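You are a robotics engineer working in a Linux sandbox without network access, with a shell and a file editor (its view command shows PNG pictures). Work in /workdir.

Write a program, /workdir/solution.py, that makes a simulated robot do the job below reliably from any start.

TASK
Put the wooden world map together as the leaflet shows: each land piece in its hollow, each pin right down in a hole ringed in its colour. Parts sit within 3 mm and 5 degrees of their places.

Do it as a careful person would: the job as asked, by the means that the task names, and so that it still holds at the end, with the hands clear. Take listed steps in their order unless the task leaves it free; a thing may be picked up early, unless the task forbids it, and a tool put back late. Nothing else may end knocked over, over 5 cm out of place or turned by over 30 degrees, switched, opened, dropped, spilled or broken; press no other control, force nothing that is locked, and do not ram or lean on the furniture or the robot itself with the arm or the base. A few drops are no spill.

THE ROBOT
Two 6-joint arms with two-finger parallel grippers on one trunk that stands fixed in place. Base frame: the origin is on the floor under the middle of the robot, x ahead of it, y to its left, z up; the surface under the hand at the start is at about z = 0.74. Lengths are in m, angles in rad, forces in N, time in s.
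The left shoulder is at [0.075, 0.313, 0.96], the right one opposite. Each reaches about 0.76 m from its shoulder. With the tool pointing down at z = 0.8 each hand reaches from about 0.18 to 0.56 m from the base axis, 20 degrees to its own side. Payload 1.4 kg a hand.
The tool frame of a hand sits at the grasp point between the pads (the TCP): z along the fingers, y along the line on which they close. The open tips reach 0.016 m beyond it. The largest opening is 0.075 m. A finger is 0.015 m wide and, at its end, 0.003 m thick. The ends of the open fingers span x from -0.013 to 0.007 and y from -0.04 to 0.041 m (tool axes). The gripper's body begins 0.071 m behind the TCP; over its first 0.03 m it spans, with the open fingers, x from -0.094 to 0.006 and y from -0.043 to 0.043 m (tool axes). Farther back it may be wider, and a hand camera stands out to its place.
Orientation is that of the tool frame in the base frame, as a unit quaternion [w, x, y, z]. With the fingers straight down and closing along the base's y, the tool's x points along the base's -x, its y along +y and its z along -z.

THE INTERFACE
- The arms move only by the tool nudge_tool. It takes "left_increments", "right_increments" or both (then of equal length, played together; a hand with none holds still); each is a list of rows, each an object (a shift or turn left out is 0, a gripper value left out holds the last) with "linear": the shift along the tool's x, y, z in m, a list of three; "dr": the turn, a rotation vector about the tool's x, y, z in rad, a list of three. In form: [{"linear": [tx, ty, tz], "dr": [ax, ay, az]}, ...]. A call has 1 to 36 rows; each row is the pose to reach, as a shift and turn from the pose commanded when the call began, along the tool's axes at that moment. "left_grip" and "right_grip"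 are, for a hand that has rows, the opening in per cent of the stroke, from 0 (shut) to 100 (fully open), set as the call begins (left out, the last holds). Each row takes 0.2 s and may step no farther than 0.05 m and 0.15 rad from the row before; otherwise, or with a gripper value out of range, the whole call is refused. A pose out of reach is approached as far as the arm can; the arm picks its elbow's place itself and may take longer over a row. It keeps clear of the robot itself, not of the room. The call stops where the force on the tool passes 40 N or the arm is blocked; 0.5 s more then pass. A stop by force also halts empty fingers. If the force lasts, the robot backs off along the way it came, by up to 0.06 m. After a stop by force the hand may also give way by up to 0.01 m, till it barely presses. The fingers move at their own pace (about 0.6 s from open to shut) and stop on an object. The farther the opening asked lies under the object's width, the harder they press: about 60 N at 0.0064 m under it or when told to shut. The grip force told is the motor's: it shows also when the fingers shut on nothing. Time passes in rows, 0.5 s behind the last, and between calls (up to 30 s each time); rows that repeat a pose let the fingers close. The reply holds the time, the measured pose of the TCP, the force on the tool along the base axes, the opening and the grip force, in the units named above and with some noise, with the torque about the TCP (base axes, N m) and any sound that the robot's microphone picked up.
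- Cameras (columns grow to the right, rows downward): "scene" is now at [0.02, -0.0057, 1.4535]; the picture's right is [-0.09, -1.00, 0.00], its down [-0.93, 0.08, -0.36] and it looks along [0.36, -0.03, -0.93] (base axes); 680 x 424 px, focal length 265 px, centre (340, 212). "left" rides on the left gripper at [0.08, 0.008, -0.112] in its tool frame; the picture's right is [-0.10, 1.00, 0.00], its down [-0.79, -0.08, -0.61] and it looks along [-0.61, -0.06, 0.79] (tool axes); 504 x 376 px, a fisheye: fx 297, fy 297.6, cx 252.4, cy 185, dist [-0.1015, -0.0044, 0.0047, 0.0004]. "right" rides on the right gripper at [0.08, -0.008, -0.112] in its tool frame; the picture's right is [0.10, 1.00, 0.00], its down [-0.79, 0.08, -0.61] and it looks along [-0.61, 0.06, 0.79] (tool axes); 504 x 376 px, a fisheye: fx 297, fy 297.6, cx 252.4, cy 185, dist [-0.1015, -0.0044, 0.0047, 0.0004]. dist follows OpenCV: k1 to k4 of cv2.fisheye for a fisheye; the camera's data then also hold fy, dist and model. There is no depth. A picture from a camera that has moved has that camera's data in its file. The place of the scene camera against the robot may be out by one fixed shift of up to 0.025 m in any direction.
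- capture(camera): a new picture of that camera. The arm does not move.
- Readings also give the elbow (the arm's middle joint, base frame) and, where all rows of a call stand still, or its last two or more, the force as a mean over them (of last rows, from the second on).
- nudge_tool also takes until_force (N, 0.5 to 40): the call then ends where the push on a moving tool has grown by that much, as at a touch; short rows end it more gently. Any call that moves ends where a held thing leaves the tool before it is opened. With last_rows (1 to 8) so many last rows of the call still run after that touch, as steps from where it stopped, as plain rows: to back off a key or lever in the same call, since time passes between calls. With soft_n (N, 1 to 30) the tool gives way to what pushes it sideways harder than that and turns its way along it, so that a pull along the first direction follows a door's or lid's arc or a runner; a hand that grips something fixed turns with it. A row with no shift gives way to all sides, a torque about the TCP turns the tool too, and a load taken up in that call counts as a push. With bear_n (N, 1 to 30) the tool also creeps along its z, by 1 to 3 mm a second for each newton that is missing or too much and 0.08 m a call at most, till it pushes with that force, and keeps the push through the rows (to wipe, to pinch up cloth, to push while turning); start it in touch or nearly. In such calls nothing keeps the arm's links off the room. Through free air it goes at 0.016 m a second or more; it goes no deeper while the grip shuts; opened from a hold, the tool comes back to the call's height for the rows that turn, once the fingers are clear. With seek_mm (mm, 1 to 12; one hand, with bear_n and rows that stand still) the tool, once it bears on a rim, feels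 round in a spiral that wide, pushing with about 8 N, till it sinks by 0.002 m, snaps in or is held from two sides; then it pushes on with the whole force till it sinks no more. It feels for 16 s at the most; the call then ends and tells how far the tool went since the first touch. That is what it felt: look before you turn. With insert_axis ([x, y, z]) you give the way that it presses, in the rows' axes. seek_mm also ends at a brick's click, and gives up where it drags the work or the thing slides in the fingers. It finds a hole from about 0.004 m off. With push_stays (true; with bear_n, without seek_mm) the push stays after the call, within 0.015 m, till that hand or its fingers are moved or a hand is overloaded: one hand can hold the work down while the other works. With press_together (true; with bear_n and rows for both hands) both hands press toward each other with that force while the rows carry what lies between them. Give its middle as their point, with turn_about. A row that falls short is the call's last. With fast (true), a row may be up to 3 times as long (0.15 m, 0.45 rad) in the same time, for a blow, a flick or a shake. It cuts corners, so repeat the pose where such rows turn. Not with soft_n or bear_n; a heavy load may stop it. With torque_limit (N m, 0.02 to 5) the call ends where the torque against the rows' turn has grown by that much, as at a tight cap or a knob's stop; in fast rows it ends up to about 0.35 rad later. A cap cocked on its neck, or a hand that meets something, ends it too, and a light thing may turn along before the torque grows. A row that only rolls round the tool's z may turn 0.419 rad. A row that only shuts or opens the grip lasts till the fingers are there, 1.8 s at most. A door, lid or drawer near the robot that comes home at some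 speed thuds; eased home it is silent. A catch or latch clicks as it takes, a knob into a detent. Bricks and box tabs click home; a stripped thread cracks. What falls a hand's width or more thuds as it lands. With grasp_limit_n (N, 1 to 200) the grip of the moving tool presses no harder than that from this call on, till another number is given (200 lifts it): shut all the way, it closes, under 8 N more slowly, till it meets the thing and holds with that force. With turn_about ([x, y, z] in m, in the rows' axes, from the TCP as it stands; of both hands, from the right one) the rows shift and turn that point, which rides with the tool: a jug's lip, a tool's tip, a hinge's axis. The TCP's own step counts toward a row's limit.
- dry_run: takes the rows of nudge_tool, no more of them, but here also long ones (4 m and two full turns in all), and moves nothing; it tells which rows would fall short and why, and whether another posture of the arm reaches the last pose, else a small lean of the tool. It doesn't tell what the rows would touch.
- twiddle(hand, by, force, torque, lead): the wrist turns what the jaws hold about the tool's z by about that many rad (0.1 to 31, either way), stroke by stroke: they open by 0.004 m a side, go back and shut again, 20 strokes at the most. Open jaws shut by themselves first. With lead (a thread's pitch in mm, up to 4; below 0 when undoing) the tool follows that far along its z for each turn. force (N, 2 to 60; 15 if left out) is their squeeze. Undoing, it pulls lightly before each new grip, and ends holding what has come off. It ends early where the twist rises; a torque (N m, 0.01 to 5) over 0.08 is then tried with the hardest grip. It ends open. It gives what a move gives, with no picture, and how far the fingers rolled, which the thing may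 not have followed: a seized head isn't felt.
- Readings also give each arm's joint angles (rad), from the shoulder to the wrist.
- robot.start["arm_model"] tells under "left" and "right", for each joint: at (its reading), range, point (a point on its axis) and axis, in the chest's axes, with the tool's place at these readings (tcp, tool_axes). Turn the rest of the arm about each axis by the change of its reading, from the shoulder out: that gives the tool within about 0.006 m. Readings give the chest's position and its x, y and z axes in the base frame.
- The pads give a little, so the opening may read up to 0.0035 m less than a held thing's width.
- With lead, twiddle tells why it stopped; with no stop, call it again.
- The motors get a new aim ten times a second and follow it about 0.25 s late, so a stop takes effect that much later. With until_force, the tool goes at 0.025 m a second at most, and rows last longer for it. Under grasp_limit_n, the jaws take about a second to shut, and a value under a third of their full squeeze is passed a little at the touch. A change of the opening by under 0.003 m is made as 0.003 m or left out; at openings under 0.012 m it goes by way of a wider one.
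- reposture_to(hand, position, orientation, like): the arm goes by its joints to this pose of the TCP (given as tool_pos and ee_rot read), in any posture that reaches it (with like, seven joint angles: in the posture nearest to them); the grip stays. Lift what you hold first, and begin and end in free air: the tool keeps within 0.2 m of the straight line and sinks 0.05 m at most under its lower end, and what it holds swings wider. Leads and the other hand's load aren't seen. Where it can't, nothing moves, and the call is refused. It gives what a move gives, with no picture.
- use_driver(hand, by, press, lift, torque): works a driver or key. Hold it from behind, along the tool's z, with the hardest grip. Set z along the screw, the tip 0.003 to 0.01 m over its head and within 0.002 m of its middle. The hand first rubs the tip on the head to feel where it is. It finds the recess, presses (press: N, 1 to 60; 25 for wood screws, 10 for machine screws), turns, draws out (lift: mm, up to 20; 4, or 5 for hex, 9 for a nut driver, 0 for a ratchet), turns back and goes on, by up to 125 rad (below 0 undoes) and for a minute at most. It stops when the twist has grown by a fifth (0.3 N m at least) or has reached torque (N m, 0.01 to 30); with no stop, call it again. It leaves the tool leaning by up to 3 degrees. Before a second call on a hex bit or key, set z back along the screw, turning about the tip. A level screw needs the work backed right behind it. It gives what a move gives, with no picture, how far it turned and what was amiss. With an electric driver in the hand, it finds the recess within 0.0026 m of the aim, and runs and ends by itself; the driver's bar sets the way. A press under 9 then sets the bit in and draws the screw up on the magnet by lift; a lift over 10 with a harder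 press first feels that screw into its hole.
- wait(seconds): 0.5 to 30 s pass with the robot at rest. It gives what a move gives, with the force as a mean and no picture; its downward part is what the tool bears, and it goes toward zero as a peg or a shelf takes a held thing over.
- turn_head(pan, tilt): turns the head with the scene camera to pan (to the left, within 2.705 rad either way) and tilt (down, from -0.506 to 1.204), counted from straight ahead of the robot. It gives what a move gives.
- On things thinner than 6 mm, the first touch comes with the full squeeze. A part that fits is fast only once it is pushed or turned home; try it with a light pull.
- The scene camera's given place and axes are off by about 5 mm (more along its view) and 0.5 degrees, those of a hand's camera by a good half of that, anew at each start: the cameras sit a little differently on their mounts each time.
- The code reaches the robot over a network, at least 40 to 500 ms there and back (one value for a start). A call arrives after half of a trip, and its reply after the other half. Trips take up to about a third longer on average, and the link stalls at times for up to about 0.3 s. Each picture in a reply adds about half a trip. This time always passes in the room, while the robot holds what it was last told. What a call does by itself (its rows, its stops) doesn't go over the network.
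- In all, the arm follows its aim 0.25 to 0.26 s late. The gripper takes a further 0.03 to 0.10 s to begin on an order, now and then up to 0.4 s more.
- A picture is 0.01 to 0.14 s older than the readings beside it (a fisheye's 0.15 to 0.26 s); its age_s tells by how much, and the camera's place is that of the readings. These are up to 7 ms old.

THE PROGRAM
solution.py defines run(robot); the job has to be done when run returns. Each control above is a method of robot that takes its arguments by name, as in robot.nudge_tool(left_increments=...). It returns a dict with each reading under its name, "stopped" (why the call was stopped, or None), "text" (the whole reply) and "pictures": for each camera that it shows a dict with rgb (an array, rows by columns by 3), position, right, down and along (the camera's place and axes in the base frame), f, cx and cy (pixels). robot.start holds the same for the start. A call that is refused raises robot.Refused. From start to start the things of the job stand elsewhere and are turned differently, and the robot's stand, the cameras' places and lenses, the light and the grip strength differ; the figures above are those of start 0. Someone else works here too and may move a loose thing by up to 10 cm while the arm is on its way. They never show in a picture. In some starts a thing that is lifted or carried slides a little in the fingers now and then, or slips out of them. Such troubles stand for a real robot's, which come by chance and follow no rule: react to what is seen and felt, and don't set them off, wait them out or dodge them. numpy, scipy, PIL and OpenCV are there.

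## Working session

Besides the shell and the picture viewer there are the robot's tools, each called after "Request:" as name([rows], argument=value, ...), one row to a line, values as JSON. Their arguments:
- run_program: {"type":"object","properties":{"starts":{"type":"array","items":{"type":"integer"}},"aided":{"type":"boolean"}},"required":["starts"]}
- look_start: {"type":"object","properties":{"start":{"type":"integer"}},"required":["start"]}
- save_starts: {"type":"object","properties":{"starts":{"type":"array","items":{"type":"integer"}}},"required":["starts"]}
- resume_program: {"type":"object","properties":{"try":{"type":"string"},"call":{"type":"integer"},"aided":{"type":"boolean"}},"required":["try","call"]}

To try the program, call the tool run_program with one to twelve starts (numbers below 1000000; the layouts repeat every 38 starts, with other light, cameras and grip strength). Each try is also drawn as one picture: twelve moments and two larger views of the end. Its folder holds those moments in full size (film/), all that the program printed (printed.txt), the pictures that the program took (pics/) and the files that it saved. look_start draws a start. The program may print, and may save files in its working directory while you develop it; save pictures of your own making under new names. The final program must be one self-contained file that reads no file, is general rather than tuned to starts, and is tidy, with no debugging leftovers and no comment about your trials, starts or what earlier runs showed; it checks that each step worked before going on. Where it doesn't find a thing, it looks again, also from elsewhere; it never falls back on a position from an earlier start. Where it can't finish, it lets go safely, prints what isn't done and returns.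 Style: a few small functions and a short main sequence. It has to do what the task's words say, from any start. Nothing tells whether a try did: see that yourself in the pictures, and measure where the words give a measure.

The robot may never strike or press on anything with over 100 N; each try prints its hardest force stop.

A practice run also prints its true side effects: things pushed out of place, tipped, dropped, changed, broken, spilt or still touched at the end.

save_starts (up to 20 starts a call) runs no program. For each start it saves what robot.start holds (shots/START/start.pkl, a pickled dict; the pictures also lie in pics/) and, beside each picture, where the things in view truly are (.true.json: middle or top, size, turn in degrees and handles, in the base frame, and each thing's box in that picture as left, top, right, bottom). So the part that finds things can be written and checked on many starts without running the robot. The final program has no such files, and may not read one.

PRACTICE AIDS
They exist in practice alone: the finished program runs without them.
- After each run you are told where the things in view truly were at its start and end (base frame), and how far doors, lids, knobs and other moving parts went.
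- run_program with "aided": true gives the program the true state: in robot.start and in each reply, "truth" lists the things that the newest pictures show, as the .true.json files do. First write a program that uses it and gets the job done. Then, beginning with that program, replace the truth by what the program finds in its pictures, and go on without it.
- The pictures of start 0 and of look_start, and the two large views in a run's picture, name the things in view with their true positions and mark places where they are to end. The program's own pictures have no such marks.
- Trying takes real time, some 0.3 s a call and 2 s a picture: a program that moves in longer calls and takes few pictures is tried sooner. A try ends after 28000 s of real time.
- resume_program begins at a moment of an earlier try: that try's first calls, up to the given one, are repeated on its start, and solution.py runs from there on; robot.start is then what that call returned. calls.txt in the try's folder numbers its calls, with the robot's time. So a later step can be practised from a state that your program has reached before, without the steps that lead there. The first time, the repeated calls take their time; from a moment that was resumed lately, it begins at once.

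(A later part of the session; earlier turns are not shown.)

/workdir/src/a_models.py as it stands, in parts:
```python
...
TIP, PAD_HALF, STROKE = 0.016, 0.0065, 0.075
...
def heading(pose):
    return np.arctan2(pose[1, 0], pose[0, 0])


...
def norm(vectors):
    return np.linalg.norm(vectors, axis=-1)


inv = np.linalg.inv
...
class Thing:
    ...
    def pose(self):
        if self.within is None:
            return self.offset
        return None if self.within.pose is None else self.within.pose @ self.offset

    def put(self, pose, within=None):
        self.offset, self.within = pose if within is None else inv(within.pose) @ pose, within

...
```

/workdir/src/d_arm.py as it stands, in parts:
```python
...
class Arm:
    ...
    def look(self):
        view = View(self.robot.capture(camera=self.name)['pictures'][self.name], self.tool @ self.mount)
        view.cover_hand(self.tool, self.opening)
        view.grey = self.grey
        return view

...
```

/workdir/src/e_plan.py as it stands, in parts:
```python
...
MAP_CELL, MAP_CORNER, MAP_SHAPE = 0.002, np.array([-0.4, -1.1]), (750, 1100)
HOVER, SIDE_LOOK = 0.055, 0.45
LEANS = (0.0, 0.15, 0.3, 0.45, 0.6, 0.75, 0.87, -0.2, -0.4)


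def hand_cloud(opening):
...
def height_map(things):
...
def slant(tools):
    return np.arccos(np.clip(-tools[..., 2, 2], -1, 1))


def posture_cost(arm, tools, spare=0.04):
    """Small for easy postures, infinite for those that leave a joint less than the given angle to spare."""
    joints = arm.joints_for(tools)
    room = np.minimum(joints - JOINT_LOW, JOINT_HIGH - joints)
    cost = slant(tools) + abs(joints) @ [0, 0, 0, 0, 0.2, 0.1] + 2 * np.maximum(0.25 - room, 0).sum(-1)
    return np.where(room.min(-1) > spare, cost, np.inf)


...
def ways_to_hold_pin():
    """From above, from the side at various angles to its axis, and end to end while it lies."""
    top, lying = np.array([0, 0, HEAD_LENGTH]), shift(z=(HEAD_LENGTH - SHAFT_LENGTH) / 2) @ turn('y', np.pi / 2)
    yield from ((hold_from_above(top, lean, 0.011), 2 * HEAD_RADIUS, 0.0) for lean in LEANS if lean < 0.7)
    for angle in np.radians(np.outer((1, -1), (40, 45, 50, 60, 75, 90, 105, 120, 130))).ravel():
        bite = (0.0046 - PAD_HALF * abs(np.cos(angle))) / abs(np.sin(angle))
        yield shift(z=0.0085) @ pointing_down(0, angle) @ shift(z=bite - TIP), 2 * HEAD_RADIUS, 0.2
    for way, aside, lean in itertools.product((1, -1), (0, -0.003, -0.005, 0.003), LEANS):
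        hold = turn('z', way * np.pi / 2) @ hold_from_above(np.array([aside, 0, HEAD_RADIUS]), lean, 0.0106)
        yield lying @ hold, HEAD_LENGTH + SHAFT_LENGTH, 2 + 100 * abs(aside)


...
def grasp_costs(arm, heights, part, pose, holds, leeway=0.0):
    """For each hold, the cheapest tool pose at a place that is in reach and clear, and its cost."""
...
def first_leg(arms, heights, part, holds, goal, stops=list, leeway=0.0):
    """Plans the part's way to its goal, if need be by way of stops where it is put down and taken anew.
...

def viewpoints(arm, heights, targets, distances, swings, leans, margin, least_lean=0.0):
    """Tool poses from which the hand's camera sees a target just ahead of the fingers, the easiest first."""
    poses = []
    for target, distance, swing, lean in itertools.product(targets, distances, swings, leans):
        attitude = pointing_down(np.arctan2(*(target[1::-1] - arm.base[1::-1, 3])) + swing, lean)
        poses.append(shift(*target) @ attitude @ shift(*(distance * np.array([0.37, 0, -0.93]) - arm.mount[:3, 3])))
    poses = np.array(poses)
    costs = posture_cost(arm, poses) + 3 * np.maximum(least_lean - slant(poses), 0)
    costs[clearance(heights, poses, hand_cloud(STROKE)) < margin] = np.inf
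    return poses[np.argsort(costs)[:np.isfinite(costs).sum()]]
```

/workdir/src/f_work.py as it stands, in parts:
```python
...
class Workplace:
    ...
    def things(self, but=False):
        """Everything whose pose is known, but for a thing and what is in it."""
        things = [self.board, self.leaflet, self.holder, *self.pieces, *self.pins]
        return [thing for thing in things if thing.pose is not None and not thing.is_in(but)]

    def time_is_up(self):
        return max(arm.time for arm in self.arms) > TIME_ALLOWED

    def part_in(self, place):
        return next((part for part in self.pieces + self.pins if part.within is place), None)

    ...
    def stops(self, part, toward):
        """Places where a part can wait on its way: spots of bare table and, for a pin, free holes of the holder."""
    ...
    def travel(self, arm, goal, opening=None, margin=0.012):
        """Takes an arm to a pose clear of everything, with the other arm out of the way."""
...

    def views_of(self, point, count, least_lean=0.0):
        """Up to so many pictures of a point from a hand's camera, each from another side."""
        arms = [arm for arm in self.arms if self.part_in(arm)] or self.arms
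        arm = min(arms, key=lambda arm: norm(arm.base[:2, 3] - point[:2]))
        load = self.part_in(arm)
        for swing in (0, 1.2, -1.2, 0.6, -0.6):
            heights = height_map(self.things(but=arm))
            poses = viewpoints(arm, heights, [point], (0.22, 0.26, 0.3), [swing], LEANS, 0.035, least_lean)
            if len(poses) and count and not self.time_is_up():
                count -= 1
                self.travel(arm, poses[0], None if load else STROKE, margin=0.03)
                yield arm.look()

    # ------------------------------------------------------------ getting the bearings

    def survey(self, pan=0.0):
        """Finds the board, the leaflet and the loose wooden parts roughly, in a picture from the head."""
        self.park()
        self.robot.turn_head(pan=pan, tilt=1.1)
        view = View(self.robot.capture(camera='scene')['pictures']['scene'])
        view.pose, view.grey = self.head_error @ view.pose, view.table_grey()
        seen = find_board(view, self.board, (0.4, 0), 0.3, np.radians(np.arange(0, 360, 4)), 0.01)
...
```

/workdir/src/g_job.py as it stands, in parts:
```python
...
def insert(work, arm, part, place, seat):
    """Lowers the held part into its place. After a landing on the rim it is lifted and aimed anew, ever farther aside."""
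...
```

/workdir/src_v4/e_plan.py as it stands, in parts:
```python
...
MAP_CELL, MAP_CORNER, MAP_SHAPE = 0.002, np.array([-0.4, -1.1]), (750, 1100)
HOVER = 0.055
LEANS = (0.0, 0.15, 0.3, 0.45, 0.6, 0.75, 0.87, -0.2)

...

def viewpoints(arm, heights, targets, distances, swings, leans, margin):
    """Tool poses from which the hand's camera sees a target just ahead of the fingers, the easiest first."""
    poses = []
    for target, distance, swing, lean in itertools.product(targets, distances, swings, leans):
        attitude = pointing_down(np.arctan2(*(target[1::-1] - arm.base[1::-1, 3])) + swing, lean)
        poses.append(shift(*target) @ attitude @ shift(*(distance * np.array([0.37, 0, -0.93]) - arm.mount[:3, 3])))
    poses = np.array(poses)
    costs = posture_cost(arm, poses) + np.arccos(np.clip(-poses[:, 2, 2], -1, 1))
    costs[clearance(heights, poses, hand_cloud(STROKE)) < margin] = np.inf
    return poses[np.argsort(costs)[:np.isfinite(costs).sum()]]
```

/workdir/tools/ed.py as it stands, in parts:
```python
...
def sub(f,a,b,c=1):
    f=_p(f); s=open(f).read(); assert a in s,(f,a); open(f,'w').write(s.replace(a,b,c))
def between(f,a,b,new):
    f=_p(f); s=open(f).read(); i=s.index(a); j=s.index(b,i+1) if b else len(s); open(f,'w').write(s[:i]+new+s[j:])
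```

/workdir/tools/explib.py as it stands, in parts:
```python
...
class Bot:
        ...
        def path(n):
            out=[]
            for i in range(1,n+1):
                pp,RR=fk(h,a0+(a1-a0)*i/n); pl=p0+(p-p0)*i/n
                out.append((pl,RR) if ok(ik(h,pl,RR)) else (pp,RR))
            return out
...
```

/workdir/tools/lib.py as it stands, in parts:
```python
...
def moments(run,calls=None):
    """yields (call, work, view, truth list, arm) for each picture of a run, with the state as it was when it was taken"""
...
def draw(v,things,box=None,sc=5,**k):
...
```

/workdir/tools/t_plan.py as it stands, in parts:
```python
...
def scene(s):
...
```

```bash
cd /workdir && cat tools/t_plan.py tools/lib.py tools/ed.py tools/build.py; ls tools runs | head -150
```

```text
import sys,time; sys.path.insert(0,'/workdir/tools')
from lib import *
import lib
class R: pass
def scene(s):
    flip=s>=100; s%=100
    r=R(); r.start=pickle.load(open(f'/workdir/shots/{s}/start.pkl','rb'))
    w=Workplace(r); T=truth_of(s); by={t['name']:t for t in T}
    w.board.put(tpose(by['map board'])); w.not_table=np.array([[0.17,y] for y in np.arange(-.8,.8,.01)])
    if 'map leaflet' in by:
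        t=by['map leaflet']; w.leaflet.put(shift(*t['centre'][:2],TABLE)@turn('z',np.radians(t['yaw']+90))@shift(-t['size'][1]/2))
    for p in w.pieces:
        if NAMES[p.name] in by: p.put(tpose(by[NAMES[p.name]]))
    pins=[t for t in T if 'map pin' in t['name']]; up=[t for t in pins if t['tilt']<10]
    if 'pin holder' in by: w.holder.put(tpose(by['pin holder']))
    elif up:
        P=apply(inv(tpose(up[0])),np.array([t['centre'] for t in up]))
        w.holder.put(levelled(tpose(up[0])@shift(*(P.min(0)+[.054,.018,0])[:2])))
    for t in pins:
        free=[p for p in w.pins if p.pose is None and t['name'].startswith(p.colour)]
        if not free: continue
        if t['tilt']<10:
            h=min(w.holder.holes,key=lambda h:norm(h.pose[:3,3]-t['centre'])); free[0].put(h.pose,h)
        else: free[0].put(shift(*t['centre'][:2],TABLE+HEAD_RADIUS)@turn('z',np.radians(t['yaw']+(-90 if flip else 90)))@turn('y',np.pi/2)@shift(z=-.003))
    return w
if __name__=='__main__':
    notes=[]
    lib.note=lambda *a: notes.append(a)
    def bring(w,part,goal):
        if part.pose is None: out.append(part.name[:3]+'?'); part.put(goal.pose,goal); return
        txt=''
        for _ in range(5):
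            try: arm,tool,width,place=first_leg(w.arms,height_map(w.things(but=part)),part,part.holds,goal,lambda:w.stops(part,goal.pose[:3,3]))
            except Setback: txt+='NOWAY'; part.put(goal.pose,goal); break
            part.put(part.pose); hold=inv(part.pose)@tool
            tools,c=grasp_costs(arm,height_map(w.things(but=part)),part,place.pose,(hold[None],np.array([width])),notes[-1][-1])
            l1,l2=np.degrees(np.arccos(np.clip([-tool[2,2],-tools[0][2,2]],-1,1)))+.5
            txt+='%s%d>%d%s '%(arm.name[0].upper()+'!'*(notes[-1][-1]>0)+'='*int(abs(width-.03)<1e-9),l1,l2,'' if place is goal else place.name[0])
            part.put(tools[0]@inv(hold),place if place.depth else None)
            if place is goal: break
        if len(txt)>8 or max(l1 if 'NO' not in txt else 99,l2 if 'NO' not in txt else 99)>40: out.append(part.name[:3]+('/'+goal.within.name[:3] if isinstance(part,Pin) else '')+':'+txt.strip())
    lib.bring=bring
    for s in map(int,sys.argv[1:]):
        out=[]; w=scene(s); t=time.time(); lib.place_pieces(w); lib.place_pins(w)
        print(s,'%.0fs'%(time.time()-t),' | '.join(out),flush=True)
import glob,pickle,sys,json
for _f in sorted(glob.glob('/workdir/src/[a-z]_*.py')): exec(compile(open(_f).read(),_f,'exec'))
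np.set_printoptions(precision=2, suppress=True, linewidth=220)
def note(*a): print('   ',*a)
def load_pic(png):
    d=json.load(open(png[:-4]+'.json')); d['rgb']=cv2.imread(png)[...,::-1].copy(); return d
def truth_of(start):
    out={}
    for f in glob.glob(f'/workdir/shots/{start%38}/pics/*.true.json'):
        d=json.load(open(f))
        for t in [v for v in d.values() if isinstance(v,list)][0]: out[(t['name'],tuple(t['centre']))]=t
    return list(out.values())
NAMES={'Greenland':'greenland piece','South America':'south america piece','North America':'north america piece','Australia':'australia piece','Europe':'europe piece','Africa':'africa piece','Asia':'asia piece','board':'map board'}
def tpose(t): return shift(t['centre'][0],t['centre'][1],t['foot_top_z'][0])@turn('z',np.radians(t['yaw']))
def tw(a,b): return to_twist(inv(a)@b)*1000
class _R: pass
def pics_of(run): return sorted(glob.glob(f'/workdir/runs/{run}/pics/*.png'),key=lambda f:(int(f.split('/')[-1].split('_')[0]),f))
def truth(p): return ''
def moments(run,calls=None):
    """yields (call, work, view, truth list, arm) for each picture of a run, with the state as it was when it was taken"""
    start,log=pickle.load(open(f'/workdir/runs/{run}/log.pkl','rb')); states=pickle.load(open(f'/workdir/runs/{run}/states.pkl','rb'))
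    r=_R(); r.start=start; w=Workplace(r); caps=[i for i,e in enumerate(log) if e[0]=='capture']; fs=pics_of(run)[-len(caps):]
    things,places=[w.board,w.holder,w.leaflet,*w.pieces,*w.pins],[*(p.hollow for p in w.pieces),*w.holes,*w.holder.holes,*w.arms,None]
    for i,f in zip(caps,fs):
        if i+1 not in states or calls is not None and i+1 not in calls: continue
        st=states[i+1]; cam=log[i][1]['camera']
        for t,(o,k) in zip(things,st['things']): t.offset,t.within=o,places[k]
        for a,d in zip(w.arms,st['arms']): vars(a).update(d)
        vars(w).update(st['work']); pic=dict(log[i][2]['pictures'][cam],rgb=cv2.imread(f)[...,::-1].copy())
        if cam=='scene':
            v=View(pic); v.pose,v.grey=w.head_error@v.pose,v.table_grey(); a=None
        else:
            a=w.arms[cam=='right']; v=View(pic,a.tool@a.mount); v.cover_hand(a.tool,a.opening); v.grey=a.grey
        yield i+1,w,v,log[i][2].get('truth') or [],a
def draw(v,things,box=None,sc=5,**k):
    im=cv2.resize((255*(v.rgb/255.)**0.8).clip(0,255).astype('uint8')[...,::-1],None,fx=sc,fy=sc,interpolation=cv2.INTER_CUBIC)
    for t,pose in things:
        P=v.project(apply(pose,t.edges(apply(inv(pose),v.pose[None,:3,3])[0],**k)[:,:3]))
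        for p,b in zip(P,v.sample(v.blind,P[None])[0]): cv2.circle(im,tuple(int(c) for c in (p+.5)*sc),1,(255,0,255) if b else (0,255,0),-1)
        if isinstance(t,Pin): cv2.circle(im,tuple(int(c) for c in (v.project(apply(pose,t.marks))[0]+.5)*sc),3,(255,255,0),1)
    if box:
        c=np.int32(np.clip(P.mean(0),box,np.array(v.rgb.shape[1::-1])-box)); im=im[(c[1]-box)*sc:(c[1]+box)*sc,(c[0]-box)*sc:(c[0]+box)*sc]
    return im
def _p(f): return '/workdir/'+f if '/' in f else '/workdir/src/%s.py'%f
def sub(f,a,b,c=1):
    f=_p(f); s=open(f).read(); assert a in s,(f,a); open(f,'w').write(s.replace(a,b,c))
def between(f,a,b,new):
    f=_p(f); s=open(f).read(); i=s.index(a); j=s.index(b,i+1) if b else len(s); open(f,'w').write(s[:i]+new+s[j:])
import sys,glob,re,argparse,pickle,base64
p=argparse.ArgumentParser(); p.add_argument('exp',nargs='*'); p.add_argument('--final',action='store_true'); p.add_argument('--resume',nargs=2)
p.add_argument('--calls',type=int,default=750); p.add_argument('--setbacks',type=int,default=8); A=p.parse_args()
s=''.join(open(f).read() for f in sorted(glob.glob('/workdir/src/[a-z]_*.py')))
if A.final:
    s=''.join(l for l in s.splitlines(True) if not re.search(r'(^\s*|: )note\(',l))
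else:
    s+='\nMAX_CALLS, MAX_SETBACKS, RESUME = %d, %d, None\n'%(A.calls,A.setbacks)
    if A.resume:
        st=pickle.load(open(glob.glob(f'/workdir/runs/{A.resume[0]}*')[0]+'/states.pkl','rb'))[int(A.resume[1])]
        s+='import pickle, base64\nRESUME = pickle.loads(base64.b64decode(%r))\n'%base64.b64encode(pickle.dumps(st))
    s+=open('/workdir/tools/shim.py').read()
    for a in A.exp: s+='\n'+open(a).read()
compile(s,'solution.py','exec')
open('/workdir/solution.py','w').write(s.rstrip('\n')+'\n'); print(len(s.splitlines()),'lines')
runs:
002_start1
004_start23
005_start17
006_start15
007_start17
008_start37
009_start0
010_start114
010_start115
010_start116
010_start117
010_start118
010_start119
010_start120
010_start121
010_start122
010_start123
010_start124
010_start125
011_start131
011_start132
011_start133
011_start137
011_start138
011_start139
011_start148
011_start149
012_start1
013_start1
014_start1
014_start2
015_start1
015_start2
015_start3
015_start4
016_start1
017_start1
017_start2
017_start20
017_start3
017_start7
017_start8
018_start20
018_start22
018_start26
018_start34
018_start7
018_start9
019_start34
020_start34
021_start34
022_start34
023_start22
023_start26
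023_start7
023_start9

tools:
ba_board.py
ba_finger.py
ba_joint.py
ba_piece.py
board.pkl
build.py
cam.py
crop.py
ed.py
edge.py
exp1.py
exp2.py
exp3.py
exp4.py
exp5.py
explib.py
init_model.py
kin.py
kinfit.py
lib.py
mont.py
rectv.py
replay.py
sb.sh
shim.py
t_bite.py
t_cal.py
t_chk.py
t_class.py
t_det.py
t_hand.py
t_ins.py
t_inset.py
t_mount.py
t_over.py
t_pin0.py
t_pin1.py
t_plan.py
t_res.py
t_seat.py
t_stat.py
t_xy.py
t_z.py
view.py
x_tilt.py
```

```bash
cd /workdir && cp -r src src_v5 && cat > /tmp/e.py <<'EOF'
import sys; sys.path.insert(0,'/workdir/tools')
from ed import *
between('f_work',"    def views_of(","    # ------------------------------------------------------------ getting the bearings",'''    def views_of(self, point, count, leans=LEANS):
        """Up to so many pictures of a point from a hand's camera, each from another side."""
        arms = [arm for arm in self.arms if self.part_in(arm)] or self.arms
        arms = sorted(arms, key=lambda arm: norm(arm.base[:2, 3] - point[:2]))
        for arm, swing in itertools.product(arms, (0, 1.2, -1.2, 0.6, -0.6)):
            poses = viewpoints(arm, height_map(self.things(but=arm)), [point], (0.22, 0.26, 0.3), [swing], leans, 0.035)
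            if len(poses) and not self.time_is_up():
                self.travel(arm, poses[0], None if self.part_in(arm) else STROKE, margin=0.03)
                yield arm.look()
                count -= 1
                if not count:
                    return

''')
sub('e_plan',"HOVER, SIDE_LOOK = 0.055, 0.45\n","HOVER = 0.055\n")
sub('e_plan',"-0.2, -0.4)\n","-0.2, -0.4)\nSIDE_LOOK = (0.45, 0.6, 0.75)\n")
sub('e_plan',"leans, margin, least_lean=0.0):","leans, margin):")
sub('e_plan',"posture_cost(arm, poses) + 3 * np.maximum(least_lean - slant(poses), 0)","posture_cost(arm, poses)")
EOF
python /tmp/e.py && cat > tools/t_side.py <<'EOF'
import sys; sys.path.insert(0,'/workdir/tools')
from t_plan import *
for s in range(38):
    w=scene(s)
    for p in w.pieces: p.put(p.hollow.pose,p.hollow)
    for p,h in zip(w.pins,w.holes): p.put(h.pose,h)
    H=height_map(w.things()); out=[]
    for t in w.pieces+w.pins+(w.holder.holes if w.holder.pose is not None else []):
        pt=t.pose[:3,3]; arms=sorted(w.arms,key=lambda a:norm(a.base[:2,3]-pt[:2]))
        ok=[[len(viewpoints(a,H,[pt],(0.22,0.26,0.3),[sw],SIDE_LOOK,0.035))>0 for sw in (0,1.2,-1.2,.6,-.6)] for a in arms]
        out.append('%d%d'%tuple(map(sum,ok)))
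    print(s,' '.join(out))
EOF
python tools/t_side.py
```

```text
0 55 33 55 32 55 55 53 55 55 55 43 55 55 54 53 51 50 51 51 51 51 51 41
1 55 33 55 22 53 55 53 55 55 55 43 53 45 53 53 52 51 53 51 53 41 43 31
2 55 33 55 33 55 55 53 55 55 55 44 55 55 55 53 50 50 51 50 51 50 51 51
3 55 23 55 22 53 54 53 55 55 55 42 53 44 53 53 52 52 53 53 53 53 53 53
4 55 22 54 23 55 33 55 34 54 55 45 55 55 55 55 50 50 50 50 50 50 51 51
5 55 22 55 22 54 33 53 24 55 55 42 53 43 53 53 53 52 53 53 53 53 53 53
6 55 22 55 11 54 23 52 23 55 55 12 54 23 43 43 51 51 51 51 53 53 53 53
7 55 33 55 33 55 45 53 55 55 55 44 55 55 55 53 50 50 51 51 52 51 53 53
8 55 33 55 42 54 55 53 55 55 55 42 53 55 53 53 51 51 52 51 53 52 53 53
9 55 23 55 22 54 33 53 55 55 55 32 53 45 53 52 53 51 53 52 53 53 53 53
10 55 22 55 22 53 33 52 44 55 55 22 53 33 43 52 53 53 53 53 53 53 53 53
11 22 55 23 55 22 55 23 55 43 44 55 22 55 55 45 51 51 52 51 53 51 53 52
12 55 22 55 12 54 23 52 23 55 55 12 54 23 43 43 51 51 52 41 53 31 43 32
13 55 33 55 22 53 55 53 55 55 55 42 53 44 53 53 53 51 53 53 53 53 53 53
14 54 23 55 32 53 54 53 55 55 55 42 53 44 53 52 53 52 53 53 53 53 53 33
15 54 54 54 54 55 55 53 55 53 55 54 55 55 55 54 50 50 50 50 50 50 51 51
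16 55 22 55 12 54 23 43 22 55 55 12 55 22 45 44 50 50 51 51 52 51 53 52
17 55 22 55 13 55 23 54 22 55 55 13 55 22 54 54 51 51 53 51 53 53 53 53
18 12 53 12 55 22 43 22 43 22 12 55 22 55 55 55 53 53 53 53 53 53 53 53
19 55 22 55 11 54 23 42 22 55 55 11 55 22 44 43 51 51 52 51 53 52 53 53
20 54 43 53 33 55 55 55 55 53 54 45 55 55 55 55 50 50 50 50 51 50 51 51
21 55 23 55 22 53 33 53 55 55 55 22 53 44 53 52 51 51 53 52 53 53 53 53
22 55 22 55 12 54 22 33 22 55 55 12 55 22 45 44 51 51 52 51 53 53 53 53
23 44 55 54 53 53 55 53 55 54 55 53 53 55 53 53 51 50 51 51 52 51 53 52
24 53 55 53 55 55 55 55 55 53 53 55 55 55 55 55 50 50 50 50 50 50 51 50
25 55 23 55 22 53 33 52 55 55 55 22 53 43 53 52 51 51 51 51 53 51 53 52
26 55 22 44 11 53 23 52 22 55 55 11 53 13 43 42 53 53 53 53 53 53 53 53
27 55 23 55 32 53 33 53 55 55 55 42 53 44 53 53 53 53 53 53 53 53 53 53
28 55 22 55 22 54 33 53 34 55 55 32 53 43 53 52 53 53 53 53 53 53 53 53
29 55 23 55 23 55 44 55 55 55 55 45 55 55 55 55 50 50 51 50 51 51 53 51
30 45 22 43 12 44 22 33 22 55 55 12 55 22 44 44 51 51 52 51 53 52 53 43
31 55 43 55 54 55 55 53 55 55 55 54 55 55 55 53 50 50 51 50 51 51 52 51
32 53 23 55 22 53 33 52 55 55 55 32 53 44 52 52 53 53 53 53 53 53 53 53
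33 53 55 53 55 55 55 53 55 53 53 55 55 55 55 54 50 50 50 50 50 50 51 50
34 53 55 55 53 53 54 53 55 55 55 53 53 54 53 53 51 41 51 41 53 42 53 33
35 55 22 44 01 34 23 22 22 55 55 01 54 12 43 42 53 53 53 53 53 53 53 53
36 54 55 53 43 55 55 55 55 53 53 55 55 55 55 55 50 50 50 50 51 50 51 51
37 54 22 55 11 53 23 52 23 55 55 11 53 13 42 42 53 53 53 53 53 53 53 53
```

```bash
cd /workdir && grep -n "no way" runs/023_start9/printed.txt | head; sed -n 400,425p runs/023_start9/printed.txt | cut -c1-220; cat tools/shim.py
```

```text
416:   [400 p126 t964] SETBACK no way to take the yellow pin to its place
435:   [404 p127 t970] SETBACK no way to take the yellow pin to its place
453:   [408 p128 t977] SETBACK no way to take the yellow pin to its place
471:   [412 p129 t984] SETBACK no way to take the yellow pin to its place
490:   [416 p130 t990] SETBACK no way to take the yellow pin to its place
509:   [420 p131 t997] SETBACK no way to take the yellow pin to its place
   [400 p126 t964]   candidate pin holder level 0.740 score 0.68 share 0.96 gap -3.7 [532.65 212.92 736.87]
   [400 p126 t964]   candidate pin holder level 0.761 score 0.70 share 0.96 gap -3.8 [532.67 212.91 736.85]
   [400 p126 t964] pins [None, None, 'red', 'red', None, 'green', None, 'blue']
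   [400 p126 t964]   candidate yellow pin level 0.740 score 0.83 share 0.97 gap -3.5 [499.8  162.8  742.41]
   [400 p126 t964]   candidate yellow pin level 0.740 score 0.81 share 0.97 gap -3.1 [502.26 145.06 742.74]
   [400 p126 t964]   candidate yellow pin level 0.740 score 0.69 share 0.97 gap -2.5 [501.96 145.18 743.38]
   [400 p126 t964]   candidate yellow pin level 0.740 score 0.68 share 0.97 gap -3.2 [499.8  162.89 742.62]
   [400 p126 t964]   candidate yellow pin level 0.740 score 0.65 share 0.97 gap -2.8 [499.49 162.89 743.04]
   [400 p126 t964]   candidate yellow pin level 0.740 score 0.65 share 0.97 gap -4.1 [502.73 144.92 741.79]
   [400 p126 t964]   candidate yellow pin level 0.761 score 0.69 share 0.97 gap -0.6 [498.69 163.29 745.22]
   [400 p126 t964]   candidate yellow pin level 0.761 score 0.68 share 0.96 gap -0.5 [501.15 145.48 745.39]
   [400 p126 t964]   candidate yellow pin level 0.761 score 0.60 share 0.97 gap -1.7 [499.2  163.12 744.13]
   [400 p126 t964]   candidate yellow pin level 0.761 score 0.59 share 0.97 gap -0.2 [500.94 145.52 745.69]
   [400 p126 t964]   candidate yellow pin level 0.761 score 0.59 share 0.99 gap -0.6 [498.62 163.27 745.27]
   [400 p126 t964]   candidate yellow pin level 0.761 score 0.57 share 0.97 gap -3.4 [502.39 145.01 742.49]
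   [400 p126 t964]   streaks [73.65  1.74]
   [400 p126 t964] SETBACK no way to take the yellow pin to its place
   [404 p127 t970]   candidate pin holder level 0.740 score 0.71 share 0.96 gap -3.1 [534.37 213.26 737.34]
   [404 p127 t970]   candidate pin holder level 0.740 score 0.68 share 0.96 gap -3.1 [534.37 213.26 737.35]
   [404 p127 t970]   candidate pin holder level 0.761 score 0.70 share 0.76 gap -7.2 [531.9  213.75 739.51]
   [404 p127 t970]   candidate pin holder level 0.761 score 0.69 share 0.96 gap -3.2 [534.4  213.26 737.3 ]
   [404 p127 t970] pins [None, None, 'red', 'red', None, 'green', None, 'blue']
   [404 p127 t970]   candidate yellow pin level 0.740 score 0.83 share 0.95 gap -4.0 [502.19 162.99 741.85]
   [404 p127 t970]   candidate yellow pin level 0.740 score 0.82 share 0.95 gap -3.8 [504.29 145.18 742.06]
   [404 p127 t970]   candidate yellow pin level 0.740 score 0.69 share 0.96 gap -4.3 [502.39 162.95 741.51]
   [404 p127 t970]   candidate yellow pin level 0.740 score 0.68 share 0.95 gap -3.5 [504.14 145.17 742.32]

# ================================================================ development shim
import pickle as _pickle, traceback as _traceback, time as _time
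np.set_printoptions(precision=2, suppress=True, linewidth=220)
_run, _bring, _get_bearings = run, bring, get_bearings
class _Stop(BaseException): pass
class _Recorder:
    def __init__(s, robot):
        s.r = robot; s.start = robot.start; s.Refused = robot.Refused; s.log = []; s.truth = {}; s.last = robot.start
        s.npic = len(robot.start.get('pictures', {})); s.states = {}; s.setbacks = 0
        if RESUME: s.start = dict(robot.start, pictures={c: dict(p, rgb=np.zeros((376, 504, 3), np.uint8)) for c, p in RESUME['cameras'].items()})
    def __getattr__(s, name):
        def call(**k):
            if len(s.log) >= MAX_CALLS or s.setbacks >= MAX_SETBACKS: raise _Stop()
            try: out = getattr(s.r, name)(**k)
            except s.Refused as e:
                s.log.append((name, dict(k), str(e))); print('REFUSED', name, e); raise
            rec = dict(out); rec.pop('text', 0); rec['pictures'] = {c: {a: b for a, b in p.items() if a != 'rgb'} for c, p in out.get('pictures', {}).items()}
            s.log.append((name, _pickle.loads(_pickle.dumps(k)), rec)); s.npic += len(rec['pictures'])
            if 'left_tool_pos' in out: s.last = out
            if out.get('truth'): s.truth = out['truth']
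            if out.get('stopped'): print('   [%d] STOPPED' % len(s.log), out['stopped'])
            for line in out.get('text', '').splitlines():
                if 'sound' in line or 'heard' in line: print('   [%d] SOUND' % len(s.log), line)
            if name == 'capture' and WORK: s.states[len(s.log)] = snapshot(WORK[0])
            return out
        return call
REC, WORK = None, []
def _everything(w): return [w.board, w.holder, w.leaflet, *w.pieces, *w.pins], [*(p.hollow for p in w.pieces), *w.holes, *w.holder.holes, *w.arms, None]
def snapshot(w):
    things, places = _everything(w)
    return dict(things=[(t.offset, places.index(t.within)) for t in things], arms=[{k: v for k, v in vars(a).items() if k != 'robot'} for a in w.arms],
                work=dict(head_error=w.head_error, head_doubt=w.head_doubt, not_table=w.not_table), unparked=[w.arms.index(a) for a in w.unparked],
                cameras={c: {a: b for a, b in p.items() if a != 'rgb'} for c, p in REC.start['pictures'].items()})
def restore(w, state):
    things, places = _everything(w)
    for t, (offset, k) in zip(things, state['things']): t.offset, t.within = offset, places[k]
    for a, d in zip(w.arms, state['arms']): vars(a).update(d)
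    vars(w).update(state['work']); w.unparked = [w.arms[k] for k in state['unparked']]
def get_bearings(work):
    WORK[:] = [work]
    if not RESUME: return _get_bearings(work)
    restore(work, RESUME); return True
def bring(work, part, goal):
    REC.states[len(REC.log)] = snapshot(work); note('BRING', part.name, goal.name, 'cpu %.0f' % _time.process_time())
    return _bring(work, part, goal)
def note(*a):
    REC.setbacks += a[0] == 'SETBACK'
    print('   [%d p%d t%.0f]' % (len(REC.log), REC.npic - 1, REC.last['time_s']), *a)
def force(arm): return np.array(REC.last[arm.name + '_ft_force'])
def truth(part):
    T = REC.truth if isinstance(REC.truth, list) else [t for v in REC.truth.values() for t in v]
    key = part.name.lower().replace(' pin', ' map pin')
    T = [t for t in T if t['name'].startswith(key)]
    if not T or part.pose is None: return ''
    t = min(T, key=lambda t: norm(np.array(t['centre']) - part.pose[:3, 3]))
    return 'T%s %s t%s' % (t['centre'][:2], t['foot_top_z'], t['tilt'])
def run(robot):
    global REC
    REC = _Recorder(robot); t0 = _time.time()
    try: _run(REC)
    except _Stop: print('BUDGET USED UP')
    except Exception: print(_traceback.format_exc())
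    if 'REPLAY' not in globals():
        _pickle.dump((REC.start, REC.log), open('log.pkl', 'wb')); _pickle.dump(REC.states, open('states.pkl', 'wb'))
    print(' ' * 2600 + '\nreal %.0f s, cpu %.0f s, setbacks %d' % (_time.time() - t0, _time.process_time(), REC.setbacks), 'undone', WORK and undone(WORK[0]))
```

```bash
cd /workdir && cat > /tmp/e.py <<'EOF'
import sys; sys.path.insert(0,'/workdir/tools')
from ed import *
sub('f_work',"def views_of(self, point, count, leans=LEANS):","def views_of(self, point, count, best_leans=LEANS):")
sub('f_work',"for arm, swing in itertools.product(arms, (0, 1.2, -1.2, 0.6, -0.6)):","for leans, arm, swing in itertools.product((best_leans, LEANS), arms, (0, 1.2, -1.2, 0.6, -0.6)):")
EOF
python /tmp/e.py; cat > /tmp/t.py <<'EOF'
import sys; sys.path.insert(0,'/workdir/tools')
from lib import *
for call,w,v,T,a in moments('023_start9',[400,404,408]):
    pin=[p for p in w.pins if p.colour=='yellow' and p.within is None][0]
    print(call,'holder',w.holder.pose[:3,3]*1000,np.degrees(heading(w.holder.pose)), 'pin',pin.pose[:3,3]*1000,pin.pose[:3,2], (inv(w.holder.pose)@pin.pose)[:3,2:].T*1000)
    print([(t['name'],t['centre'],t['yaw'],t['tilt']) for t in T if 'pin' in t['name']])
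    cv2.imwrite('v/m.png',draw(v,[(pin,pin.pose),(w.holder,w.holder.pose)],box=130,sc=4))
EOF
python /tmp/t.py; grep -n "yellow" runs/023_start9/printed.txt | grep -v candidate | head -20
```

```text
400 holder [529.99 210.99 735.06] 99.86649714640609 pin [496.22 163.6  745.87] [ 0.12 -0.99 -0.  ] [[-998.6    52.04    9.83]
 [ -40.78   41.4    11.22]]
[('blue map pin', [0.517, 0.251, 0.761], -83.0, 0), ('green map pin', [0.521, 0.216, 0.761], -82.0, 0), ('red map pin', [0.526, 0.18, 0.761], -82.0, 0), ('yellow map pin', [0.508, 0.148, 0.746], 8.0, 90), ('blue map pin', [0.301, -0.276, 0.771], -144.0, 1), ('green map pin', [0.382, -0.252, 0.771], -134.0, 0), ('red map pin', [0.562, 0.185, 0.761], -82.0, 0), ('yellow map pin', [0.378, -0.213, 0.771], -125.0, 0)]
404 holder [532.64 212.92 740.55] 99.00224246436885 pin [499.8  162.8  745.86] [ 0.15 -0.99 -0.  ] [[-999.88   10.45   11.48]
 [ -44.3    40.24    6.09]]
[('blue map pin', [0.517, 0.251, 0.761], -83.0, 0), ('green map pin', [0.521, 0.216, 0.761], -82.0, 0), ('red map pin', [0.526, 0.18, 0.761], -82.0, 0), ('yellow map pin', [0.508, 0.148, 0.746], 8.0, 90), ('blue map pin', [0.301, -0.276, 0.771], -144.0, 1), ('green map pin', [0.382, -0.252, 0.771], -134.0, 0), ('red map pin', [0.562, 0.185, 0.761], -82.0, 0), ('yellow map pin', [0.378, -0.213, 0.771], -125.0, 0)]
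408 holder [534.37 213.26 740.44] 99.06160142913421 pin [502.39 162.95 745.86] [ 0.11 -0.99  0.  ] [[-998.96   44.53    9.85]
 [ -44.6    39.46    6.16]]
[('blue map pin', [0.517, 0.251, 0.761], -83.0, 0), ('green map pin', [0.521, 0.216, 0.761], -82.0, 0), ('red map pin', [0.526, 0.18, 0.761], -82.0, 0), ('yellow map pin', [0.508, 0.148, 0.746], 8.0, 90), ('blue map pin', [0.301, -0.276, 0.771], -144.0, 1), ('green map pin', [0.382, -0.252, 0.771], -134.0, 0), ('red map pin', [0.562, 0.185, 0.761], -82.0, 0), ('yellow map pin', [0.378, -0.213, 0.771], -125.0, 0)]
10:   [45 p21 t126] pins ['yellow', None, 'red', 'red', 'green', 'green', 'blue', 'blue']
14:   [50 p23 t147] pins ['yellow', None, 'red', 'red', 'green', 'green', 'blue', 'blue']
360:   [362 p116 t857] BRING yellow pin hole in Asia cpu 26
361:   [362 p116 t857] plan yellow pin left to hole in Asia [ 0.37 -0.21] cost 1.24 hold 4 lean 0.60 leeway 0.0
363:   [365 p117 t871]   refresh yellow pin 1.00 [ 0.42  0.2  -0.42 -0.68  0.39  0.03] 
366:   [367 p118 t873]   refresh yellow pin 1.00 [-0.15 -0.13  0.09 -0.2   0.03  0.01] 
370:   [371 p119 t878]   refresh yellow pin 0.00 [-0.27 -0.07  0.34  0.89 -0.42 -0.  ] UNSEEN
371:   [374 p120 t887]   refresh yellow pin 1.00 [-0.26  0.19  0.45 -0.75  0.16 -0.01] 
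374:   [376 p121 t889]   refresh yellow pin 1.00 [ 0.1   0.02  0.03 -0.56  0.19  0.01] 
377:   [376 p121 t889] INSERT yellow pin [ 2.59 -0.37 21.17] [-8.03  3.97 -2.69] [ 0.7 -0.9  1. ] T[0.381, -0.214] [0.777, 0.807] t0
378:   [378 p122 t893]   refresh yellow pin 0.78 [ 0.13 -0.05 -0.13 -0.3  -0.12  0.02] 
381:   [378 p122 t893] INSERT yellow pin [0.19 0.43 8.53] [-1.3   3.3   7.19] [-0.9  1.4  4.1] T[0.379, -0.213] [0.764, 0.794] t1
383:   [381 p123 t904]   refresh yellow pin 0.67 [ 0.33  0.   -0.51  0.36 -0.54  0.  ] 
386:   [381 p123 t904] INSERT yellow pin [-0.31  1.12 -0.28] [ 1.95 -0.08  6.14] [ 1.8 -0.9  3.1] T[0.378, -0.213] [0.756, 0.786] t0
387:   [384 p123 t911] plan yellow pin right to hole in Asia [ 0.37 -0.21] cost 0.29 hold 0 lean 0.14 leeway 0.0
393:   [397 p125 t950]   refresh yellow pin 1.00 [ 0.13  0.04 -0.48  0.35 -0.16  0.02] 
394:   [397 p125 t950] CHECK yellow pin [ 0.04 -0.13 -0.48] app 0.4 top -0.3 ang 48 T[0.378, -0.213] [0.756, 0.786] t0
397:   [397 p125 t950]   refresh yellow pin 1.00 [ 0.07 -0.19  0.22  0.32 -0.22  0.02] 
398:   [397 p125 t950] BRING yellow pin hole in Africa cpu 27
416:   [400 p126 t964] SETBACK no way to take the yellow pin to its place
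```

View /workdir/v/m.png

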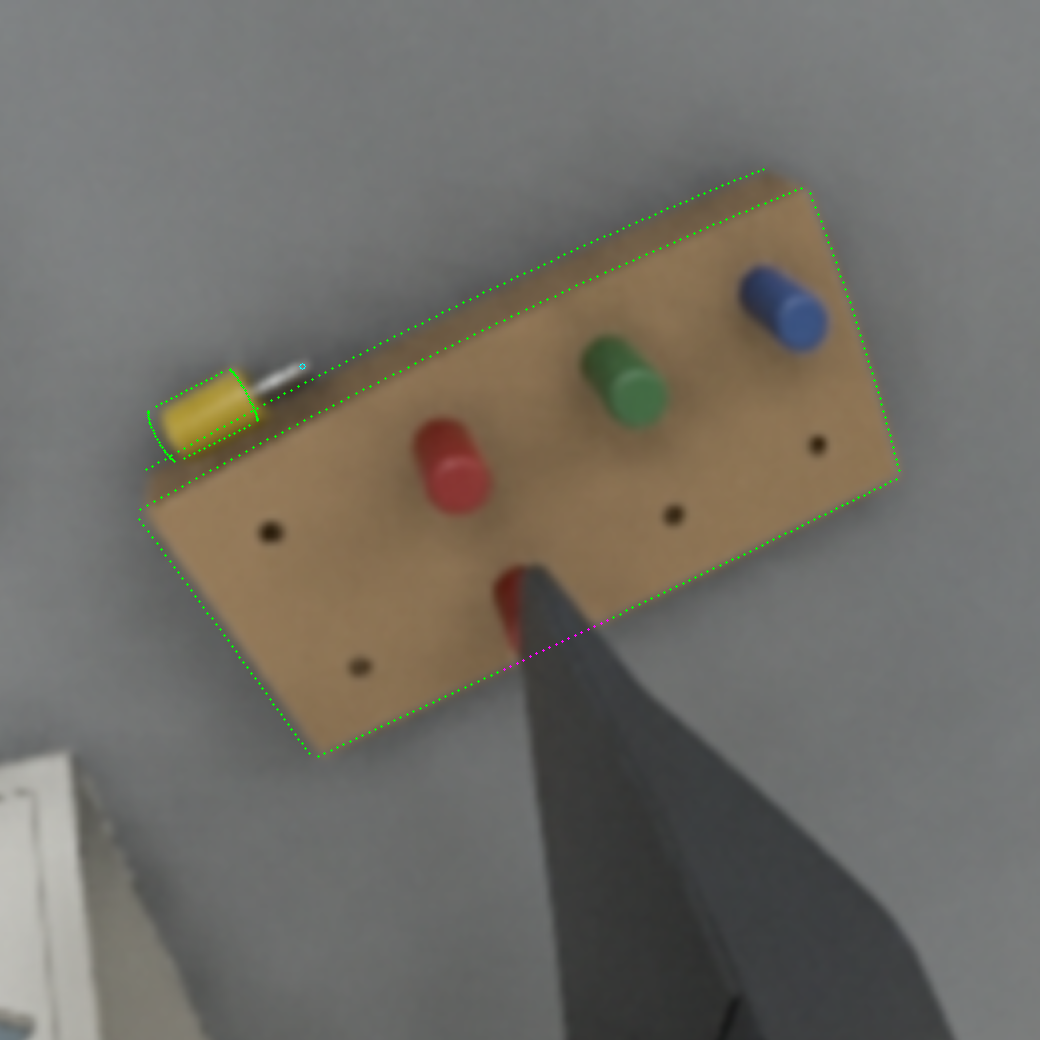

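```bash
cd /workdir && grep -n "width 30" runs/*/printed.txt | head; cat > /tmp/t.py <<'EOF'
import sys; sys.path.insert(0,'/workdir/tools')
from lib import *
for call,w,v,T,a in moments('023_start9',[404,408,412,416,420]):
    pin=[p for p in w.pins if p.colour=='yellow' and p.within is None][0]
    goal=[h for h in w.holes if h.within.name=='Africa'][0]
    H=height_map(w.things(but=pin))
    print(call,(inv(w.holder.pose)@pin.pose)[:3,2:].T.ravel()*1000)
    for name,h,lee in (('as is',H,0.002),('eroded',cv2.erode(H,np.ones((3,3))),0.002)):
        for arm in w.arms:
            t,c=grasp_costs(arm,h,pin,pin.pose,pin.holds,lee); print(' ',name,arm.name,np.flatnonzero(np.isfinite(c)))
    try: first_leg(w.arms,cv2.erode(H,np.ones((3,3))),pin,pin.holds,goal,lambda:w.stops(pin,goal.pose[:3,3]),0.002)
    except Setback as e: print(e)
EOF
python /tmp/t.py
```

```text
runs/014_start1/printed.txt:713:   [643 p231 t1334] width 30.0 16.8
runs/014_start1/printed.txt:760:   [662 p236 t1362] width 30.0 19.3
runs/014_start1/printed.txt:4460:   [3177 p1040 t7807] width 30.0 17.1
runs/014_start1/printed.txt:4532:   [3213 p1050 t7876] width 30.0 28.6
runs/014_start1/printed.txt:4551:   [3231 p1054 t7910] width 30.0 28.8
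runs/017_start7/printed.txt:215:   [236 p89 t455] width 30.0 17.0
runs/017_start7/printed.txt:237:   [249 p93 t473] width 30.0 17.6
runs/017_start7/printed.txt:258:   [265 p97 t494] width 30.0 29.1
runs/018_start22/printed.txt:416:   [358 p139 t765] width 30.0 16.7
runs/018_start22/printed.txt:547:   [473 p164 t1044] width 30.0 17.1
404 [-999.88   10.45   11.48  -44.3    40.24    6.09]
  as is left []
  as is right []
  eroded left [82 83 84 85]
  eroded right [84 85]
    plan yellow pin left to spot on the table [0.32 0.29] cost 7.51 hold 82 lean 0.45 leeway 0.002
408 [-998.96   44.53    9.85  -44.6    39.46    6.16]
  as is left []
  as is right []
  eroded left []
  eroded right []
no way to take the yellow pin to its place
412 [-999.8    17.69    9.29  -44.67   39.52    6.27]
  as is left []
  as is right []
  eroded left [82]
  eroded right []
    plan yellow pin left to spot on the table [0.32 0.29] cost 7.51 hold 82 lean 0.45 leeway 0.002
416 [-999.78   18.39   10.09  -44.41   39.68    6.25]
  as is left []
  as is right []
  eroded left []
  eroded right []
no way to take the yellow pin to its place
420 [-999.58   27.47    9.22  -44.39   39.71    6.28]
  as is left []
  as is right []
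  eroded left []
  eroded right []
no way to take the yellow pin to its place
```

```bash
cd /workdir && cat > /tmp/e.py <<'EOF'
import sys; sys.path.insert(0,'/workdir/tools')
from ed import *
sub('e_plan',"(0, -0.003, -0.005, 0.003)","(0.003, 0, -0.003, -0.005, -0.007, -0.009)")
EOF
python /tmp/e.py; sed -i "s/(('as is',H,0.002),('eroded',cv2.erode(H,np.ones((3,3))),0.002))/(('0',H,0),('2',H,0.002))/; s/first_leg(w.arms,cv2.erode(H,np.ones((3,3))),pin,pin.holds,goal,lambda:w.stops(pin,goal.pose\[:3,3\]),0.002)/first_leg(w.arms,H,pin,pin.holds,goal,lambda:w.stops(pin,goal.pose[:3,3]))/" /tmp/t.py; time python /tmp/t.py; grep -n "STOPPED\|SETBACK" runs/023_start22/printed.txt | cut -c1-200
```

```text
404 [-999.88   10.45   11.48  -44.3    40.24    6.09]
  0 left [119 120 127 128 129]
  0 right [120 129]
  2 left [118 119 120 127 128 129 130]
  2 right [120 129 130]
    plan yellow pin left to spot on the table [0.38 0.29] cost 8.60 hold 127 lean 0.45 leeway 0.0
408 [-998.96   44.53    9.85  -44.6    39.46    6.16]
  0 left [128 129]
  0 right [129]
  2 left [127 128 129 130]
  2 right [129 130]
    plan yellow pin left to spot on the table [0.38 0.29] cost 8.91 hold 128 lean 0.60 leeway 0.0
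412 [-999.8    17.69    9.29  -44.67   39.52    6.27]
  0 left [128 129]
  0 right [129]
  2 left [118 127 128 129 130]
  2 right [129 130]
    plan yellow pin left to spot on the table [0.38 0.29] cost 8.92 hold 128 lean 0.60 leeway 0.0
416 [-999.78   18.39   10.09  -44.41   39.68    6.25]
  0 left [128 129]
  0 right [129]
  2 left [127 128 129 130]
  2 right [129 130]
    plan yellow pin left to spot on the table [0.38 0.29] cost 8.92 hold 128 lean 0.60 leeway 0.0
420 [-999.58   27.47    9.22  -44.39   39.71    6.28]
  0 left [128 129]
  0 right [129]
  2 left [127 128 129 130]
  2 right [129 130]
    plan yellow pin left to spot on the table [0.38 0.29] cost 8.92 hold 128 lean 0.60 leeway 0.0
326:   [321] STOPPED stopped in row 9 (left hand): the held thing left the tool; the commanded pose is now the measured one
327:   [321 p116 t729] SETBACK the left arm stopped: stopped in row 9 (left hand): the held thing left the tool; the commanded pose is now the measured one
506:   [403] STOPPED stopped in row 11 (left hand): the force on the tool passed its limit at 40 N (the readings are from after the stop); the commanded pose is now the measured one
507:   [403 p140 t931] SETBACK the left arm stopped: stopped in row 11 (left hand): the force on the tool passed its limit at 40 N (the readings are from after the stop); the commanded pose is now the
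real	0m5.553s
user	0m5.540s
sys	0m0.121s
```

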